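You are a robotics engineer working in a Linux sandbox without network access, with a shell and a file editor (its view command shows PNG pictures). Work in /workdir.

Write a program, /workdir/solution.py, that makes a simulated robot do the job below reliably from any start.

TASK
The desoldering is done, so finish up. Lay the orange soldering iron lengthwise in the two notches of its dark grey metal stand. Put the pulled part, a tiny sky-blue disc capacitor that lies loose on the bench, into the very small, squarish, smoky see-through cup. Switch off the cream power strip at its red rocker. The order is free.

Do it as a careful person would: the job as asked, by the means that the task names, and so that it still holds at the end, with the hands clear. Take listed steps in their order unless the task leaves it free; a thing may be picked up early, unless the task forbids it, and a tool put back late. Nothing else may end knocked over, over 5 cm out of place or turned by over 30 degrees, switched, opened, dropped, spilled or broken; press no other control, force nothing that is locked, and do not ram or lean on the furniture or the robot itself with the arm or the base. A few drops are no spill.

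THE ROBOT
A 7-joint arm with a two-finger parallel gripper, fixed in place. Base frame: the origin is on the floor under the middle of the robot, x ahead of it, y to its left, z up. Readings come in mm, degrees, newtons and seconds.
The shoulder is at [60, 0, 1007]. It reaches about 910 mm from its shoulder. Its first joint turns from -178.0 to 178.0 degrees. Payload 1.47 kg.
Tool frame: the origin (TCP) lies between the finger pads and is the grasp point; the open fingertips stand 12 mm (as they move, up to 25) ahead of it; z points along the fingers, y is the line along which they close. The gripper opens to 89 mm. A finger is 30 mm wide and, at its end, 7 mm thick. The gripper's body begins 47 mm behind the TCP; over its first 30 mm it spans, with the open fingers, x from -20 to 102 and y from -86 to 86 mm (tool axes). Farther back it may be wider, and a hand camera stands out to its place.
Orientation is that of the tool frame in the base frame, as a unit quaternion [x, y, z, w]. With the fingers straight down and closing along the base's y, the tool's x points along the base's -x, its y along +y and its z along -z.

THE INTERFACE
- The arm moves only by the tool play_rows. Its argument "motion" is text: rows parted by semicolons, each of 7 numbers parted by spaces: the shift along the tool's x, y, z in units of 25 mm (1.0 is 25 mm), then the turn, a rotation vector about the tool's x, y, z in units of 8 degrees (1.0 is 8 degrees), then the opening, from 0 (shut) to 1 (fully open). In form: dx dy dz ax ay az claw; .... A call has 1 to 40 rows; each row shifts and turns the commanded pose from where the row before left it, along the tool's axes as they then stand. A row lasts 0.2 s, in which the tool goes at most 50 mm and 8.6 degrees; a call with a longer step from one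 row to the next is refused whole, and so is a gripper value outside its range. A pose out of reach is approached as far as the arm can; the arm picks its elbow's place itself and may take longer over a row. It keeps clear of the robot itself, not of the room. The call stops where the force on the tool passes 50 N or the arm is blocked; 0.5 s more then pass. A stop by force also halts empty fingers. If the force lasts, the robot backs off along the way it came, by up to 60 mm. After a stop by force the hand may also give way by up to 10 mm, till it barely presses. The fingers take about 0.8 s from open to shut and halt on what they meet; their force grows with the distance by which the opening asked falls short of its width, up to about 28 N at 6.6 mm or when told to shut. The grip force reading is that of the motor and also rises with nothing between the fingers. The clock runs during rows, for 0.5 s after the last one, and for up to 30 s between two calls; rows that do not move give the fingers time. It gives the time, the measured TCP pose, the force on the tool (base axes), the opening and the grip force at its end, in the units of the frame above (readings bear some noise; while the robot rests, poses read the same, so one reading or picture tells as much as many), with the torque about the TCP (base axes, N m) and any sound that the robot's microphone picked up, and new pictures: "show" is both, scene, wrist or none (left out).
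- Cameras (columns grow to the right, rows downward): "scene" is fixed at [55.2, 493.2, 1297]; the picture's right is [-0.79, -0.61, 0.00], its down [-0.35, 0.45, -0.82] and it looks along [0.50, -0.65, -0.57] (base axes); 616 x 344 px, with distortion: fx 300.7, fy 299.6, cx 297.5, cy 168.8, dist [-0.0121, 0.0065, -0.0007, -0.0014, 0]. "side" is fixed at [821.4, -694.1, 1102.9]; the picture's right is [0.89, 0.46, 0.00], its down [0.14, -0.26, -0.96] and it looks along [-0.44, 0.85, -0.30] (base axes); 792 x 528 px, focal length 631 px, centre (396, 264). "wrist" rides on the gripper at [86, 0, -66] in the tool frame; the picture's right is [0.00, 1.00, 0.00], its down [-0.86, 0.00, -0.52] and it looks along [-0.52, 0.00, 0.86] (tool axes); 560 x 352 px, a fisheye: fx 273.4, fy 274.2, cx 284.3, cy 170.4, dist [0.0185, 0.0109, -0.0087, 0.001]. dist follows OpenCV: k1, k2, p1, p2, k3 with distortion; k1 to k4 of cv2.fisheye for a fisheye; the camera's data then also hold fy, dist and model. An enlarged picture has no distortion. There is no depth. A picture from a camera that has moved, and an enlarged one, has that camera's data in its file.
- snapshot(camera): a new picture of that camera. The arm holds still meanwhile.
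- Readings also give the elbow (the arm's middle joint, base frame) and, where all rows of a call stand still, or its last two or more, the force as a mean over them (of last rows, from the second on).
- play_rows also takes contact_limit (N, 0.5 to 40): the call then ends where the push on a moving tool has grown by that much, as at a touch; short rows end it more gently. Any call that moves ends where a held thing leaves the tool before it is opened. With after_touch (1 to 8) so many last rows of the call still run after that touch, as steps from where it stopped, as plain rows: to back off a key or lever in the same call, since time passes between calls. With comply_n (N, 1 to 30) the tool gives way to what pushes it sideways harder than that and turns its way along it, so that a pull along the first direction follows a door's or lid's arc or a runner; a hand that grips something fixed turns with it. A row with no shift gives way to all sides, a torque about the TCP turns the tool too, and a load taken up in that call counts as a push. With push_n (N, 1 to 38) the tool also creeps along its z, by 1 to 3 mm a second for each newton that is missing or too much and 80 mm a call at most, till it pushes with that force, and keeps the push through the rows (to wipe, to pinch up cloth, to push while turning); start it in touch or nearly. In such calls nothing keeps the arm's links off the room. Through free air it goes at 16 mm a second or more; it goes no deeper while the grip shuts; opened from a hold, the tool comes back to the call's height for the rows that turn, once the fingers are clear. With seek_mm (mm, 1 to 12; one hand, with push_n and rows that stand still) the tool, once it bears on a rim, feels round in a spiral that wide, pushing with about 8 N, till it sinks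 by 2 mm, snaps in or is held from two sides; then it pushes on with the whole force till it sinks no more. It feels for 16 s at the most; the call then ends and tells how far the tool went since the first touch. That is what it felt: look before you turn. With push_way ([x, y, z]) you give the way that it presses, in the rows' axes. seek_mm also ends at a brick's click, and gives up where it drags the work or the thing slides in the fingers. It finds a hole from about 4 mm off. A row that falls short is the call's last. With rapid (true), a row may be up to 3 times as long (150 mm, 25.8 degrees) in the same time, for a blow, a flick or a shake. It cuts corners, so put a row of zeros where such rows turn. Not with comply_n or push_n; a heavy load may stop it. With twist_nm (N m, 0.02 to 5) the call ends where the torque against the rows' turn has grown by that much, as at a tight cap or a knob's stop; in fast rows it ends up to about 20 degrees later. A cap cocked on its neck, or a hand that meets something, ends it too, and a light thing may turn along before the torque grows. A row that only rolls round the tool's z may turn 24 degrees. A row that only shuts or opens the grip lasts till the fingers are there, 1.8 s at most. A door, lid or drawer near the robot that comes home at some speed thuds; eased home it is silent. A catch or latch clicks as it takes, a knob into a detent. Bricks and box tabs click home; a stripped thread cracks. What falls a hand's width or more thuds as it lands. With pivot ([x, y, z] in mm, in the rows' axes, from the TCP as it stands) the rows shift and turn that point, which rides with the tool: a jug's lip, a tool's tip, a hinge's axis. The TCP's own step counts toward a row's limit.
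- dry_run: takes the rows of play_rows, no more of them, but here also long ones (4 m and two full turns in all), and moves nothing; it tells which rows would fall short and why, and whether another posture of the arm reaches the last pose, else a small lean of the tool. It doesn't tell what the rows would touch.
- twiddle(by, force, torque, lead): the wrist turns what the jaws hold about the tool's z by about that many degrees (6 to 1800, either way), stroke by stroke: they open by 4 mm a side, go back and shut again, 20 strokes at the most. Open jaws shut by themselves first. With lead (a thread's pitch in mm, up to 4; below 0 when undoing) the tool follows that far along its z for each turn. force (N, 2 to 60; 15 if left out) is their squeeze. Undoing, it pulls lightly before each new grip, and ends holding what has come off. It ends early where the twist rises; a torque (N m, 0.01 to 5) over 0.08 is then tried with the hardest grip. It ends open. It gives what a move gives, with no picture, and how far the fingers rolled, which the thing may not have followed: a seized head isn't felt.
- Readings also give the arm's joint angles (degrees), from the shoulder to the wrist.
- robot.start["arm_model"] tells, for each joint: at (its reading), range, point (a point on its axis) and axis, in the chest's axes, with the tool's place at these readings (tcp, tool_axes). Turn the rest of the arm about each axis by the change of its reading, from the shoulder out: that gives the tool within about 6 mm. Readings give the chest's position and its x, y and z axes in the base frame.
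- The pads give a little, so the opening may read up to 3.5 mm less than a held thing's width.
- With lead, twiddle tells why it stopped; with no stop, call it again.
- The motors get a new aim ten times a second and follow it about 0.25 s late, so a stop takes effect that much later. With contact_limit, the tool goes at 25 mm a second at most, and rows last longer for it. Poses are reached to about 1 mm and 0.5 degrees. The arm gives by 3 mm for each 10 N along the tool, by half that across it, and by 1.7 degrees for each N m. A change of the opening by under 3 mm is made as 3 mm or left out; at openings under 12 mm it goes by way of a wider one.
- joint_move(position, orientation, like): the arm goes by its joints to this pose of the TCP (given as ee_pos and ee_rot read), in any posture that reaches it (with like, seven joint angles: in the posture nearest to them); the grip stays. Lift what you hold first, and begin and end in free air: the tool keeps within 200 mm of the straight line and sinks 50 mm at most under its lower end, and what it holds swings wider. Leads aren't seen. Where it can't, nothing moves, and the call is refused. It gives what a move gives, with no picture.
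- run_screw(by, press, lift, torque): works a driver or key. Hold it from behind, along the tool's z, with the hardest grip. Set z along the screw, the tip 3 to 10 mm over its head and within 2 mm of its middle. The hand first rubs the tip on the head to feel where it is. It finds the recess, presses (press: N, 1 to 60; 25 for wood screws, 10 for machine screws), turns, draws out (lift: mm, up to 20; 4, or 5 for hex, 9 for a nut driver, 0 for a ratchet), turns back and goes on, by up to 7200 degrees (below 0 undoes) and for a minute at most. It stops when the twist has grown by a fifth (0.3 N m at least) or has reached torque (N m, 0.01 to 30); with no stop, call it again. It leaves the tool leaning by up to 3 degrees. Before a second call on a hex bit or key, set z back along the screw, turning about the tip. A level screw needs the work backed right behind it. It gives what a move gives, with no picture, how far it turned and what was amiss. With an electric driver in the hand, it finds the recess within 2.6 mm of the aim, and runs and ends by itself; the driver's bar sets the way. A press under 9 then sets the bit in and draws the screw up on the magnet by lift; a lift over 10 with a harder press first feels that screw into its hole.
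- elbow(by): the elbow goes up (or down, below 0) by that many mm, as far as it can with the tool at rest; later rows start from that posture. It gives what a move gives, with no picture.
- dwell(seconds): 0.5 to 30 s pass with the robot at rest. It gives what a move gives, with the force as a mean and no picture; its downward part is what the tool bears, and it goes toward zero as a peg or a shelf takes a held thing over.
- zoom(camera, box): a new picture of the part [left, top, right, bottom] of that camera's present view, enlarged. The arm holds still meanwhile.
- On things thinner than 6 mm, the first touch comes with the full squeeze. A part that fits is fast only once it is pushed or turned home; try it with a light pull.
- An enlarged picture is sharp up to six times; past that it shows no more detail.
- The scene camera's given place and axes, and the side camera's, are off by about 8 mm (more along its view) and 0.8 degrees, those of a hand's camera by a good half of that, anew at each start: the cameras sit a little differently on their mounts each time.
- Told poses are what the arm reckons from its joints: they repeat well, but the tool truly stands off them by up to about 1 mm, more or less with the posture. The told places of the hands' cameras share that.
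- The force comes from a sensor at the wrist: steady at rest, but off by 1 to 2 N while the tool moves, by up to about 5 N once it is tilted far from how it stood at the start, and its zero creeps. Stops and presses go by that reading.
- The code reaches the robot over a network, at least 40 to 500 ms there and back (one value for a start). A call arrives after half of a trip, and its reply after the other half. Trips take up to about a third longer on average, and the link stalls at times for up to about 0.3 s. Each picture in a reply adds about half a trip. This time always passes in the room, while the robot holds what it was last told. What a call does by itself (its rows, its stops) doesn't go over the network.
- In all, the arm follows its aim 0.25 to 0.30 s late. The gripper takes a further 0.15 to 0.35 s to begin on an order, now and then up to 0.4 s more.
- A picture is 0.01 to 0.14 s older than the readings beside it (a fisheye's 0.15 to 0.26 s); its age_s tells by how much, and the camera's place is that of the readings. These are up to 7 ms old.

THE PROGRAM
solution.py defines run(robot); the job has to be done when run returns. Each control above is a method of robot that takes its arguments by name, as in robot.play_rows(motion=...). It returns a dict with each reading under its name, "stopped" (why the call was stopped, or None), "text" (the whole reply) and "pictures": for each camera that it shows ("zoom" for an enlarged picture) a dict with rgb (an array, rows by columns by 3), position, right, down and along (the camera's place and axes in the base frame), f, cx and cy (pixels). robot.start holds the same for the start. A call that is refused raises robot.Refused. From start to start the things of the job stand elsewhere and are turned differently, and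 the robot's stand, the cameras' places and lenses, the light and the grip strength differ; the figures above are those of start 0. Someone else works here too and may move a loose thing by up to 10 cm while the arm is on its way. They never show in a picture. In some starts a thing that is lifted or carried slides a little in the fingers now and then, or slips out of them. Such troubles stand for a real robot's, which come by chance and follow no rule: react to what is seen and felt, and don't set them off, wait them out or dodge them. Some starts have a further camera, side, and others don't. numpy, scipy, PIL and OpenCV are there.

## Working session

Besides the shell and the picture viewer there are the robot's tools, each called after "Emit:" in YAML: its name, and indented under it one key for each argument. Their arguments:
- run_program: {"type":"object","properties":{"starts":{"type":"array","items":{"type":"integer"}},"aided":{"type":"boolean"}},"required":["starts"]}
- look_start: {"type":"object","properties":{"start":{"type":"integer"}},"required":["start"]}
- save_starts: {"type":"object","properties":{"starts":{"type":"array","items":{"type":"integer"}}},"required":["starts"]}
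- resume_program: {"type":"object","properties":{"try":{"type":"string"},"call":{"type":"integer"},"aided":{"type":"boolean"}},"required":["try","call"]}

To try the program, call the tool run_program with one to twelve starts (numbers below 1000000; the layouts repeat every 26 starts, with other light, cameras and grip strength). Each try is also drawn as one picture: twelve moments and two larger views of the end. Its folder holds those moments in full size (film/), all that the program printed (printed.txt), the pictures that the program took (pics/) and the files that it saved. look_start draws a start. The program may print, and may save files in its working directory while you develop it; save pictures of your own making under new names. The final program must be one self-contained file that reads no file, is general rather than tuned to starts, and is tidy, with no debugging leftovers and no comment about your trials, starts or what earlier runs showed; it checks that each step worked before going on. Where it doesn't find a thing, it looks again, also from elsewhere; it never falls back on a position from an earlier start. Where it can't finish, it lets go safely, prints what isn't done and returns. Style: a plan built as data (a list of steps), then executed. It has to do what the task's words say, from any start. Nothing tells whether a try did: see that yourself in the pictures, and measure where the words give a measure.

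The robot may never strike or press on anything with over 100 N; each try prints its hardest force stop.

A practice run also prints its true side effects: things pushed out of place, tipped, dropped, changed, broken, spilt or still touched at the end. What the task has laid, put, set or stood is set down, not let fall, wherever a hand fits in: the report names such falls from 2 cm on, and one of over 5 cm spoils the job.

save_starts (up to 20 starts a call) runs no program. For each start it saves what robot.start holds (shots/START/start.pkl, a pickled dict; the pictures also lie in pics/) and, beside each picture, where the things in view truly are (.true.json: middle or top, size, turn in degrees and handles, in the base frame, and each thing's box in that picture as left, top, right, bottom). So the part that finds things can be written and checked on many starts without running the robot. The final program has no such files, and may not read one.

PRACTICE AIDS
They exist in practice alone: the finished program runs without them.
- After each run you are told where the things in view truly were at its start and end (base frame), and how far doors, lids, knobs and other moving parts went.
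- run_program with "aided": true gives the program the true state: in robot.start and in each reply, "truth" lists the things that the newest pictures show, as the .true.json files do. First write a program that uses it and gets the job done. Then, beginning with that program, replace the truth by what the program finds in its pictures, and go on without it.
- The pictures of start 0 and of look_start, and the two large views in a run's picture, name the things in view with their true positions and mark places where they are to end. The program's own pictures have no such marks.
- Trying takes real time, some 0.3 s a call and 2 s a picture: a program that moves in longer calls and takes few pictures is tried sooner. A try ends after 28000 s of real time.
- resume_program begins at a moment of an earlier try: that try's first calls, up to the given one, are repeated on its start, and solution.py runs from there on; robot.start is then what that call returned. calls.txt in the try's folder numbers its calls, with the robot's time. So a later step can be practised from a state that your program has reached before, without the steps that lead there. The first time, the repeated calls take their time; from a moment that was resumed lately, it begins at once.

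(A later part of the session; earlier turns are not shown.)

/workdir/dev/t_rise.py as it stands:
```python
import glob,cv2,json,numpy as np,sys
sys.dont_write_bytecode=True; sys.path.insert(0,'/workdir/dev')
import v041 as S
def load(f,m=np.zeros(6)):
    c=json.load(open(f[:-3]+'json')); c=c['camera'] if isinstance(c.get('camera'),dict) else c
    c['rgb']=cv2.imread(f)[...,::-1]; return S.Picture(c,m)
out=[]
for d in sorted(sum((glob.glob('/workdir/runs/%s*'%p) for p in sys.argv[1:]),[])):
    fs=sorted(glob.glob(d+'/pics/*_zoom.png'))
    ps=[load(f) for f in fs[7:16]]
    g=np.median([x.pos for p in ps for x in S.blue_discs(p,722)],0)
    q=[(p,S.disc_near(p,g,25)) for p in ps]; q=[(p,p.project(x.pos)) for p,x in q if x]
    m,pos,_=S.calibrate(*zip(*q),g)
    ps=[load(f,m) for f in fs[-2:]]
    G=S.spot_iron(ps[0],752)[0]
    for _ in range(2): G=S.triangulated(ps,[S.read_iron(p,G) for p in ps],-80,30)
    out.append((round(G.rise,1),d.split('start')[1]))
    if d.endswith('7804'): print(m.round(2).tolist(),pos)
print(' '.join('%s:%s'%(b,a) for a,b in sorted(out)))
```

Emit:
run_program:
  starts: [599772,106803,733255,943623,773272,972856,585514,438880,873427,658930,668919,69964]

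```text
start 599772: the program ran to its end; ended at 451 s after 272 calls; force stops 0; side effects: none; picture: runs/047_start599772/film.png
truly, at the start (base frame, mm): orange soldering iron middle [466.0, 592.0, 738.0], turned -172.0 degrees; iron rest top [382.0, 383.0, 752.0], turned -25.0 degrees; sky blue disc capacitor middle [628.0, 136.0, 722.0], turned -87.0 degrees; small clear cup middle [415.0, -9.0, 730.0], turned 108.0 degrees; red strip switch middle [728.0, 310.0, 751.0], turned to 12.0 degrees (shut -12.0, open 12.0); soldering iron rest middle [387.0, 394.0, 753.0], turned -25.0 degrees
truly, at the end (base frame, mm): orange soldering iron middle [384.0, 385.0, 768.0], turned -115.0 degrees; iron rest top [383.0, 383.0, 752.0], turned -25.0 degrees; sky blue disc capacitor middle [406.0, -11.0, 730.0], turned -43.0 degrees; small clear cup middle [415.0, -9.0, 730.0], turned 108.0 degrees; red strip switch middle [727.0, 310.0, 751.0], turned to -12.0 degrees (shut -12.0, open 12.0); soldering iron rest middle [388.0, 394.0, 753.0], turned -25.0 degrees; soldering iron cord middle [583.0, 362.0, 738.0]; black remote control middle [625.0, 357.0, 729.0], turned -5.0 degrees; cut-off white plug middle [648.0, 478.0, 727.0], turned -115.0 degrees
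truly, parts that move: red strip switch turns from -12 (shut) to 12 (open) degrees: 12 at the start, -12 to 12 on the way, -12 at the end; solder sucker release button slides from 0 (shut) to 3 (open) mm: -0 at the start, -0 to -0 on the way, -0 at the end; multimeter dial turns from 0 (shut) to 180 (open) degrees: 0 at the start, 0 to 0 on the way, 0 at the end; solder sucker plunger slides from 0 (shut) to 36 (open) mm: -0 at the start, -0 to -0 on the way, -0 at the end
The capacitor is in the cup, the strip is off and the iron lies in its stand.

start 106803: the program ran to its end; ended at 392 s after 242 calls; force stops 0; side effects: none; picture: runs/047_start106803/film.png
truly, at the start (base frame, mm): orange soldering iron middle [32.0, 598.0, 738.0], turned -130.0 degrees; iron rest top [144.0, 399.0, 752.0], turned 30.0 degrees; small clear cup middle [510.0, 207.0, 730.0], turned -141.0 degrees; red strip switch middle [440.0, 597.0, 751.0], turned to 12.0 degrees (shut -12.0, open 12.0); black remote control middle [335.0, 554.0, 729.0], turned 42.0 degrees; black iron plug middle [411.0, 628.0, 743.0], turned -40.0 degrees; flux tin lid middle [626.0, 349.0, 739.0], turned -40.0 degrees; small flux brush middle [592.0, 308.0, 724.0], turned -38.0 degrees
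truly, at the end (base frame, mm): orange soldering iron middle [144.0, 399.0, 768.0], turned -61.0 degrees; iron rest top [144.0, 399.0, 752.0], turned 30.0 degrees; small clear cup middle [510.0, 207.0, 730.0], turned -141.0 degrees; red strip switch middle [439.0, 596.0, 751.0], turned to -12.0 degrees (shut -12.0, open 12.0); soldering iron rest middle [138.0, 409.0, 753.0], turned 30.0 degrees; soldering iron cord middle [311.0, 556.0, 736.0]; black remote control middle [335.0, 554.0, 729.0], turned 42.0 degrees; cut-off white plug middle [262.0, 653.0, 727.0], turned -68.0 degrees
truly, parts that move: red strip switch turns from -12 (shut) to 12 (open) degrees: 12 at the start, -12 to 12 on the way, -12 at the end; solder sucker release button slides from 0 (shut) to 3 (open) mm: -0 at the start, -0 to -0 on the way, -0 at the end; multimeter dial turns from 0 (shut) to 180 (open) degrees: 0 at the start, 0 to 0 on the way, 0 at the end; solder sucker plunger slides from 0 (shut) to 36 (open) mm: -0 at the start, -0 to -0 on the way, -0 at the end
The capacitor is in the cup, the strip is off and the iron lies in its stand.

start 733255: the program ran to its end; ended at 463 s after 242 calls; force stops 0; side effects: none; picture: runs/047_start733255/film.png
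truly, at the start (base frame, mm): orange soldering iron middle [487.0, 385.0, 736.0], turned -84.0 degrees; iron rest top [337.0, 317.0, 752.0], turned 168.0 degrees; sky blue disc capacitor middle [588.0, 27.0, 722.0], turned -83.0 degrees; small clear cup middle [506.0, -45.0, 730.0], turned 51.0 degrees; red strip switch middle [677.0, 207.0, 751.0], turned to 12.0 degrees (shut -12.0, open 12.0); soldering iron rest middle [334.0, 305.0, 753.0], turned 168.0 degrees; black remote control middle [571.0, 248.0, 729.0], turned -1.0 degrees; cut-off white plug middle [586.0, 370.0, 727.0], turned -111.0 degrees
truly, at the end (base frame, mm): orange soldering iron middle [335.0, 316.0, 771.0], turned 75.0 degrees; iron rest top [337.0, 317.0, 752.0], turned 168.0 degrees; sky blue disc capacitor middle [506.0, -46.0, 726.0], turned -81.0 degrees; small clear cup middle [506.0, -45.0, 730.0], turned 51.0 degrees; red strip switch middle [676.0, 207.0, 751.0], turned to -12.0 degrees (shut -12.0, open 12.0); soldering iron rest middle [334.0, 305.0, 753.0], turned 168.0 degrees; black remote control middle [571.0, 248.0, 729.0], turned -1.0 degrees; cut-off white plug middle [586.0, 370.0, 727.0], turned -111.0 degrees; black iron plug middle [677.0, 250.0, 743.0], turned -83.0 degrees; soldering iron cord middle [676.0, 337.0, 741.0]
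truly, parts that move: red strip switch turns from -12 (shut) to 12 (open) degrees: 12 at the start, -12 to 12 on the way, -12 at the end; solder sucker release button slides from 0 (shut) to 3 (open) mm: -0 at the start, -0 to -0 on the way, -0 at the end; multimeter dial turns from 0 (shut) to 180 (open) degrees: 0 at the start, 0 to 0 on the way, 0 at the end; solder sucker plunger slides from 0 (shut) to 36 (open) mm: -0 at the start, -0 to -0 on the way, -0 at the end
The capacitor is in the cup, the strip is off and the iron lies in its stand.

start 943623: the program ran to its end; ended at 379 s after 276 calls; force stops 0; side effects: none; picture: runs/047_start943623/film.png
truly, at the start (base frame, mm): orange soldering iron middle [585.0, 323.0, 736.0], turned -88.0 degrees; iron rest top [474.0, 397.0, 752.0], turned 152.0 degrees; sky blue disc capacitor middle [651.0, -54.0, 722.0], turned -93.0 degrees; small clear cup middle [450.0, -212.0, 730.0], turned -110.0 degrees; red strip switch middle [768.0, 109.0, 751.0], turned to 12.0 degrees (shut -12.0, open 12.0); soldering iron rest middle [469.0, 386.0, 753.0], turned 152.0 degrees
truly, at the end (base frame, mm): orange soldering iron middle [475.0, 398.0, 771.0], turned 59.0 degrees; iron rest top [475.0, 397.0, 752.0], turned 151.0 degrees; sky blue disc capacitor middle [455.0, -211.0, 728.0], turned -132.0 degrees; small clear cup middle [450.0, -212.0, 730.0], turned -110.0 degrees; red strip switch middle [767.0, 109.0, 751.0], turned to -12.0 degrees (shut -12.0, open 12.0); soldering iron rest middle [469.0, 386.0, 753.0], turned 151.0 degrees; cut-off white plug middle [705.0, 285.0, 727.0], turned -121.0 degrees; black remote control middle [671.0, 167.0, 729.0], turned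 -11.0 degrees; soldering iron cord middle [773.0, 280.0, 749.0]; red handle housing middle [680.0, 538.0, 730.0], turned -92.0 degrees; cream wire offcut middle [719.0, 525.0, 733.0]; tiny blue sensor board middle [745.0, 512.0, 724.0], turned -43.0 degrees; black iron plug middle [776.0, 151.0, 743.0], turned -93.0 degrees; slate capacitor middle [811.0, 438.0, 744.0], turned 129.0 degrees; cut jack lead middle [749.0, 536.0, 722.0], turned -93.0 degrees; jack lead's cut tail middle [737.0, 557.0, 721.0]
truly, parts that move: red strip switch turns from -12 (shut) to 12 (open) degrees: 12 at the start, -12 to 12 on the way, -12 at the end; solder sucker release button slides from 0 (shut) to 3 (open) mm: -0 at the start, -0 to -0 on the way, -0 at the end; multimeter dial turns from 0 (shut) to 180 (open) degrees: 0 at the start, 0 to 0 on the way, 0 at the end; solder sucker plunger slides from 0 (shut) to 36 (open) mm: -0 at the start, -0 to -0 on the way, -0 at the end
The capacitor is in the cup, the strip is off and the iron lies in its stand.

start 773272: the program ran to its end; ended at 342 s after 233 calls; force stops 0; side effects: none; picture: runs/047_start773272/film.png
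truly, at the start (base frame, mm): orange soldering iron middle [418.0, 375.0, 737.0], turned -177.0 degrees; iron rest top [452.0, 152.0, 752.0], turned 13.0 degrees; sky blue disc capacitor middle [639.0, -57.0, 722.0], turned -87.0 degrees; small clear cup middle [471.0, -16.0, 730.0], turned -28.0 degrees; red strip switch middle [738.0, 118.0, 751.0], turned to 12.0 degrees (shut -12.0, open 12.0); soldering iron cord middle [585.0, 319.0, 730.0]; soldering iron rest middle [449.0, 164.0, 753.0], turned 13.0 degrees; cut-off white plug middle [656.0, 286.0, 727.0], turned -115.0 degrees; black remote control middle [634.0, 164.0, 729.0], turned -5.0 degrees; red handle housing middle [603.0, 535.0, 730.0], turned -86.0 degrees; cream wire offcut middle [643.0, 526.0, 733.0]; tiny blue sensor board middle [671.0, 516.0, 724.0], turned -37.0 degrees; black iron plug middle [740.0, 160.0, 743.0], turned -87.0 degrees; slate capacitor middle [744.0, 449.0, 744.0], turned 136.0 degrees
truly, at the end (base frame, mm): orange soldering iron middle [452.0, 153.0, 768.0], turned -77.0 degrees; iron rest top [452.0, 152.0, 752.0], turned 13.0 degrees; sky blue disc capacitor middle [470.0, -14.0, 727.0], turned -72.0 degrees; small clear cup middle [469.0, -16.0, 731.0], turned -29.0 degrees; red strip switch middle [736.0, 118.0, 751.0], turned to -12.0 degrees (shut -12.0, open 12.0); soldering iron rest middle [449.0, 164.0, 753.0], turned 13.0 degrees; soldering iron cord middle [623.0, 208.0, 740.0]; black remote control middle [634.0, 164.0, 729.0], turned -5.0 degrees; cut-off white plug middle [664.0, 281.0, 727.0], turned -109.0 degrees; black iron plug middle [740.0, 160.0, 743.0], turned -87.0 degrees
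truly, parts that move: red strip switch turns from -12 (shut) to 12 (open) degrees: 12 at the start, -12 to 12 on the way, -12 at the end; solder sucker release button slides from 0 (shut) to 3 (open) mm: -0 at the start, -0 to -0 on the way, -0 at the end; multimeter dial turns from 0 (shut) to 180 (open) degrees: 0 at the start, 0 to 0 on the way, 0 at the end; solder sucker plunger slides from 0 (shut) to 36 (open) mm: -0 at the start, -0 to -0 on the way, -0 at the end
The capacitor is in the cup, the strip is off and the iron lies in its stand.

start 972856: the program ran to its end; ended at 432 s after 261 calls; force stops 0; side effects: none; picture: runs/047_start972856/film.png
truly, at the start (base frame, mm): orange soldering iron middle [561.0, 364.0, 736.0], turned -90.0 degrees; iron rest top [378.0, 257.0, 752.0], turned -28.0 degrees; sky blue disc capacitor middle [621.0, -3.0, 722.0], turned -90.0 degrees; small clear cup middle [374.0, 50.0, 730.0], turned 70.0 degrees; red strip switch middle [729.0, 166.0, 751.0], turned to 12.0 degrees (shut -12.0, open 12.0); soldering iron rest middle [384.0, 268.0, 753.0], turned -28.0 degrees
truly, at the end (base frame, mm): orange soldering iron middle [378.0, 258.0, 768.0], turned -118.0 degrees; iron rest top [378.0, 257.0, 752.0], turned -28.0 degrees; sky blue disc capacitor middle [370.0, 49.0, 726.0], turned -75.0 degrees; small clear cup middle [374.0, 51.0, 730.0], turned 71.0 degrees; red strip switch middle [728.0, 166.0, 751.0], turned to -12.0 degrees (shut -12.0, open 12.0); soldering iron rest middle [384.0, 268.0, 753.0], turned -28.0 degrees; black remote control middle [629.0, 218.0, 729.0], turned -8.0 degrees
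truly, parts that move: red strip switch turns from -12 (shut) to 12 (open) degrees: 12 at the start, -12 to 12 on the way, -12 at the end; solder sucker release button slides from 0 (shut) to 3 (open) mm: -0 at the start, -0 to -0 on the way, -0 at the end; multimeter dial turns from 0 (shut) to 180 (open) degrees: 0 at the start, 0 to 0 on the way, 0 at the end; solder sucker plunger slides from 0 (shut) to 36 (open) mm: -0 at the start, -0 to -0 on the way, -0 at the end
Setback while trying to put the capacitor into the cup: stopped in row 2: the held thing left the tool; the commanded pose is now the measured one
Setback while trying to lay the iron in its stand: stopped in row 5: the held thing left the tool; the commanded pose is now the measured one
The capacitor is in the cup, the strip is off and the iron lies in its stand.

start 585514: the program ran to its end; ended at 325 s after 231 calls; force stops 0; side effects: none; picture: runs/047_start585514/film.png
truly, at the start (base frame, mm): orange soldering iron middle [582.0, 469.0, 736.0], turned -87.0 degrees; iron rest top [407.0, 542.0, 752.0], turned -20.0 degrees; sky blue disc capacitor middle [663.0, 107.0, 722.0], turned -87.0 degrees; small clear cup middle [514.0, -80.0, 730.0], turned 17.0 degrees; red strip switch middle [761.0, 281.0, 751.0], turned to 12.0 degrees (shut -12.0, open 12.0); small flux brush middle [657.0, -28.0, 724.0], turned -85.0 degrees; black remote control middle [658.0, 328.0, 729.0], turned -5.0 degrees; flux tin lid middle [710.0, -25.0, 739.0], turned -87.0 degrees; tin of flux paste middle [710.0, -25.0, 730.0], turned -87.0 degrees
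truly, at the end (base frame, mm): orange soldering iron middle [406.0, 543.0, 768.0], turned -110.0 degrees; iron rest top [407.0, 542.0, 752.0], turned -20.0 degrees; sky blue disc capacitor middle [519.0, -78.0, 726.0], turned -67.0 degrees; small clear cup middle [514.0, -80.0, 730.0], turned 17.0 degrees; red strip switch middle [760.0, 281.0, 751.0], turned to -12.0 degrees (shut -12.0, open 12.0); soldering iron rest middle [411.0, 554.0, 753.0], turned -20.0 degrees; red handle housing middle [626.0, 698.0, 730.0], turned -86.0 degrees; cut-off white plug middle [679.0, 449.0, 727.0], turned -115.0 degrees
truly, parts that move: red strip switch turns from -12 (shut) to 12 (open) degrees: 12 at the start, -12 to 12 on the way, -12 at the end; solder sucker release button slides from 0 (shut) to 3 (open) mm: -0 at the start, -0 to -0 on the way, -0 at the end; solder sucker plunger slides from 0 (shut) to 36 (open) mm: -0 at the start, -0 to -0 on the way, -0 at the end; multimeter dial turns from 0 (shut) to 180 (open) degrees: 0 at the start, 0 to 0 on the way, 0 at the end
The capacitor is in the cup, the strip is off and the iron lies in its stand.

start 438880: the program ran to its end; ended at 373 s after 257 calls; force stops 0; side effects: none; picture: runs/047_start438880/film.png
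truly, at the start (base frame, mm): orange soldering iron middle [625.0, 304.0, 736.0], turned -96.0 degrees; iron rest top [398.0, 84.0, 752.0], turned 6.0 degrees; sky blue disc capacitor middle [647.0, -67.0, 722.0], turned -96.0 degrees; small clear cup middle [485.0, -269.0, 730.0], turned -52.0 degrees; red strip switch middle [772.0, 90.0, 751.0], turned to 12.0 degrees (shut -12.0, open 12.0); soldering iron rest middle [396.0, 96.0, 753.0], turned 6.0 degrees; black remote control middle [678.0, 153.0, 729.0], turned -14.0 degrees; cut-off white plug middle [718.0, 269.0, 727.0], turned -124.0 degrees; black iron plug middle [782.0, 132.0, 743.0], turned -96.0 degrees
truly, at the end (base frame, mm): orange soldering iron middle [397.0, 84.0, 768.0], turned -84.0 degrees; iron rest top [397.0, 84.0, 752.0], turned 6.0 degrees; sky blue disc capacitor middle [485.0, -269.0, 726.0], turned -91.0 degrees; small clear cup middle [485.0, -269.0, 730.0], turned -52.0 degrees; red strip switch middle [771.0, 90.0, 751.0], turned to -12.0 degrees (shut -12.0, open 12.0); soldering iron rest middle [396.0, 96.0, 753.0], turned 6.0 degrees; black remote control middle [678.0, 153.0, 729.0], turned -14.0 degrees
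truly, parts that move: red strip switch turns from -12 (shut) to 12 (open) degrees: 12 at the start, -12 to 12 on the way, -12 at the end; solder sucker release button slides from 0 (shut) to 3 (open) mm: -0 at the start, -0 to -0 on the way, -0 at the end; multimeter dial turns from 0 (shut) to 180 (open) degrees: 0 at the start, 0 to 0 on the way, 0 at the end; solder sucker plunger slides from 0 (shut) to 36 (open) mm: -0 at the start, -0 to -0 on the way, -0 at the end
The capacitor is in the cup, the strip is off and the iron lies in its stand.

start 873427: the program ran to its end; ended at 346 s after 238 calls; force stops 0; side effects: none; picture: runs/047_start873427/film.png
truly, at the start (base frame, mm): orange soldering iron middle [430.0, 539.0, 736.0], turned 5.0 degrees; iron rest top [344.0, 215.0, 752.0], turned -12.0 degrees; sky blue disc capacitor middle [548.0, 59.0, 722.0], turned -91.0 degrees; small clear cup middle [567.0, 123.0, 730.0], turned -82.0 degrees; red strip switch middle [659.0, 227.0, 751.0], turned to 12.0 degrees (shut -12.0, open 12.0); soldering iron rest middle [346.0, 227.0, 753.0], turned -12.0 degrees
truly, at the end (base frame, mm): orange soldering iron middle [343.0, 214.0, 768.0], turned -102.0 degrees; iron rest top [344.0, 215.0, 752.0], turned -12.0 degrees; sky blue disc capacitor middle [569.0, 124.0, 726.0], turned -86.0 degrees; small clear cup middle [567.0, 123.0, 730.0], turned -82.0 degrees; red strip switch middle [658.0, 227.0, 751.0], turned to -12.0 degrees (shut -12.0, open 12.0); soldering iron rest middle [346.0, 226.0, 753.0], turned -12.0 degrees; black remote control middle [559.0, 280.0, 729.0], turned -9.0 degrees
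truly, parts that move: red strip switch turns from -12 (shut) to 12 (open) degrees: 12 at the start, -12 to 12 on the way, -12 at the end; solder sucker plunger slides from 0 (shut) to 36 (open) mm: -0 at the start, -0 to -0 on the way, -0 at the end; solder sucker release button slides from 0 (shut) to 3 (open) mm: -0 at the start, -0 to -0 on the way, -0 at the end; multimeter dial turns from 0 (shut) to 180 (open) degrees: 0 at the start, 0 to 0 on the way, 0 at the end
The capacitor is in the cup, the strip is off and the iron lies in its stand.

start 658930: the program ran to its end; ended at 384 s after 241 calls; force stops 0; side effects: none; picture: runs/047_start658930/film.png
truly, at the start (base frame, mm): orange soldering iron middle [370.0, 183.0, 736.0], turned 139.0 degrees; iron rest top [412.0, 429.0, 752.0], turned 30.0 degrees; sky blue disc capacitor middle [551.0, -51.0, 722.0], turned -96.0 degrees; small clear cup middle [337.0, -185.0, 730.0], turned 0.0 degrees; red strip switch middle [676.0, 106.0, 751.0], turned to 12.0 degrees (shut -12.0, open 12.0); small flux brush middle [524.0, -183.0, 724.0], turned -94.0 degrees; flux tin lid middle [578.0, -188.0, 739.0], turned -96.0 degrees; tin of flux paste middle [578.0, -188.0, 730.0], turned -96.0 degrees
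truly, at the end (base frame, mm): orange soldering iron middle [414.0, 429.0, 768.0], turned -60.0 degrees; iron rest top [413.0, 429.0, 752.0], turned 30.0 degrees; sky blue disc capacitor middle [337.0, -184.0, 726.0], turned -92.0 degrees; small clear cup middle [337.0, -185.0, 730.0], turned 0.0 degrees; red strip switch middle [675.0, 106.0, 751.0], turned to -12.0 degrees (shut -12.0, open 12.0); soldering iron rest middle [407.0, 440.0, 753.0], turned 30.0 degrees; cut-off white plug middle [620.0, 285.0, 727.0], turned -125.0 degrees; red handle housing middle [608.0, 539.0, 730.0], turned -95.0 degrees; black remote control middle [581.0, 168.0, 729.0], turned -14.0 degrees; cream wire offcut middle [645.0, 524.0, 733.0]; tiny blue sensor board middle [672.0, 510.0, 724.0], turned -46.0 degrees
truly, parts that move: red strip switch turns from -12 (shut) to 12 (open) degrees: 12 at the start, -12 to 12 on the way, -12 at the end; solder sucker release button slides from 0 (shut) to 3 (open) mm: -0 at the start, -0 to -0 on the way, -0 at the end; solder sucker plunger slides from 0 (shut) to 36 (open) mm: -0 at the start, -0 to -0 on the way, -0 at the end; multimeter dial turns from 0 (shut) to 180 (open) degrees: 0 at the start, 0 to 0 on the way, 0 at the end
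The capacitor is in the cup, the strip is off and the iron lies in its stand.

start 668919: the program ran to its end; ended at 392 s after 230 calls; force stops 0; side effects: none; picture: runs/047_start668919/film.png
truly, at the start (base frame, mm): orange soldering iron middle [585.0, 303.0, 736.0], turned 79.0 degrees; iron rest top [470.0, 257.0, 752.0], turned 170.0 degrees; sky blue disc capacitor middle [668.0, -4.0, 722.0], turned -92.0 degrees; small clear cup middle [583.0, -68.0, 730.0], turned -88.0 degrees; red strip switch middle [783.0, 160.0, 751.0], turned to 12.0 degrees (shut -12.0, open 12.0); small flux brush middle [649.0, -138.0, 724.0], turned -90.0 degrees; flux tin lid middle [702.0, -140.0, 739.0], turned -92.0 degrees; blue solder sucker middle [661.0, -292.0, 730.0], turned -92.0 degrees; tin of flux paste middle [702.0, -140.0, 730.0], turned -92.0 degrees; steel parts dish middle [479.0, -451.0, 741.0], turned -92.0 degrees; blackened glass fuse middle [489.0, -461.0, 737.0], turned -62.0 degrees; block battery middle [738.0, -251.0, 744.0], turned -82.0 degrees; solder sucker plunger middle [657.0, -401.0, 730.0], slid to -0.0 (shut 0.0, open 36.0)
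truly, at the end (base frame, mm): orange soldering iron middle [470.0, 257.0, 768.0], turned 80.0 degrees; iron rest top [470.0, 257.0, 752.0], turned 170.0 degrees; sky blue disc capacitor middle [580.0, -69.0, 730.0], turned -60.0 degrees; small clear cup middle [583.0, -68.0, 730.0], turned -88.0 degrees; red strip switch middle [782.0, 160.0, 751.0], turned to -12.0 degrees (shut -12.0, open 12.0); soldering iron rest middle [468.0, 245.0, 753.0], turned 170.0 degrees; black remote control middle [685.0, 216.0, 729.0], turned -10.0 degrees; cut-off white plug middle [718.0, 335.0, 727.0], turned -120.0 degrees; black iron plug middle [790.0, 202.0, 743.0], turned -92.0 degrees; soldering iron cord middle [794.0, 284.0, 739.0]
truly, parts that move: red strip switch turns from -12 (shut) to 12 (open) degrees: 12 at the start, -12 to 12 on the way, -12 at the end; solder sucker plunger slides from 0 (shut) to 36 (open) mm: -0 at the start, -0 to -0 on the way, -0 at the end; multimeter dial turns from 0 (shut) to 180 (open) degrees: 0 at the start, 0 to 0 on the way, 0 at the end; solder sucker release button slides from 0 (shut) to 3 (open) mm: -0 at the start, -0 to -0 on the way, -0 at the end
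The capacitor is in the cup, the strip is off and the iron lies in its stand.

start 69964: the program ran to its end; ended at 502 s after 275 calls; force stops 0; side effects: none; picture: runs/047_start69964/film.png
truly, at the start (base frame, mm): orange soldering iron middle [501.0, 504.0, 737.0], turned 89.0 degrees; iron rest top [353.0, 91.0, 752.0], turned 164.0 degrees; sky blue disc capacitor middle [543.0, -98.0, 722.0], turned -97.0 degrees; small clear cup middle [315.0, -87.0, 730.0], turned -81.0 degrees; red strip switch middle [671.0, 57.0, 751.0], turned to 12.0 degrees (shut -12.0, open 12.0)
truly, at the end (base frame, mm): orange soldering iron middle [353.0, 90.0, 768.0], turned 74.0 degrees; iron rest top [353.0, 91.0, 752.0], turned 164.0 degrees; sky blue disc capacitor middle [314.0, -91.0, 731.0], turned 148.0 degrees; small clear cup middle [315.0, -87.0, 730.0], turned -81.0 degrees; red strip switch middle [670.0, 57.0, 751.0], turned to -12.0 degrees (shut -12.0, open 12.0); soldering iron rest middle [350.0, 79.0, 753.0], turned 164.0 degrees; black remote control middle [577.0, 121.0, 729.0], turned -15.0 degrees; black iron plug middle [681.0, 98.0, 743.0], turned -97.0 degrees; cut-off white plug middle [619.0, 237.0, 727.0], turned -125.0 degrees; small flux brush middle [514.0, -230.0, 724.0], turned -95.0 degrees; soldering iron cord middle [654.0, 234.0, 731.0]; flux tin lid middle [567.0, -235.0, 739.0], turned -97.0 degrees; tin of flux paste middle [567.0, -235.0, 730.0], turned -97.0 degrees
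truly, parts that move: red strip switch turns from -12 (shut) to 12 (open) degrees: 12 at the start, -12 to 12 on the way, -12 at the end; solder sucker release button slides from 0 (shut) to 3 (open) mm: -0 at the start, -0 to -0 on the way, -0 at the end; multimeter dial turns from 0 (shut) to 180 (open) degrees: 0 at the start, 0 to 0 on the way, 0 at the end; solder sucker plunger slides from 0 (shut) to 36 (open) mm: -0 at the start, -0 to -0 on the way, -0 at the end
Setback while trying to lay the iron in its stand: stopped in row 6: the held thing left the tool; the commanded pose is now the measured one
The capacitor is in the cup, the strip is off and the iron lies in its stand.
```

```bash
cd /workdir && cat dev/last.py; python3 dev/t_rise.py 047; python3 dev/last.py 7 230 runs/047_start599772 runs/047_start106803 runs/047_start733255 runs/047_start943623 runs/047_start773272 runs/047_start972856 && cp /tmp/show.png /tmp/showA.png; python3 dev/last.py 7 230 runs/047_start585514 runs/047_start438880 runs/047_start873427 runs/047_start658930 runs/047_start668919 runs/047_start69964 && cp /tmp/show.png /tmp/showB.png
```

```text
import sys,glob,cv2,numpy as np
n=int(sys.argv[1]); size=int(sys.argv[2]); rows=[]
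for d in sys.argv[3:]:
    fs=sorted(glob.glob(d+'/pics/*_zoom.png'))[-n:]
    ims=[]
    for f in fs:
        im=cv2.resize(cv2.imread(f),(size,size),interpolation=cv2.INTER_AREA)
        cv2.putText(im,d.split('start')[-1]+' '+f.split('/')[-1][:3],(3,14),0,0.45,(0,255,255),1); ims.append(im)
    rows.append(np.hstack(ims))
cv2.imwrite('/tmp/show.png',np.vstack(rows))
438880:-0.1 773272:-0.0 69964:0.1 585514:0.3 658930:0.3 873427:0.3 972856:0.4 668919:0.6 106803:0.7 599772:0.9 943623:1.5 733255:1.7
```

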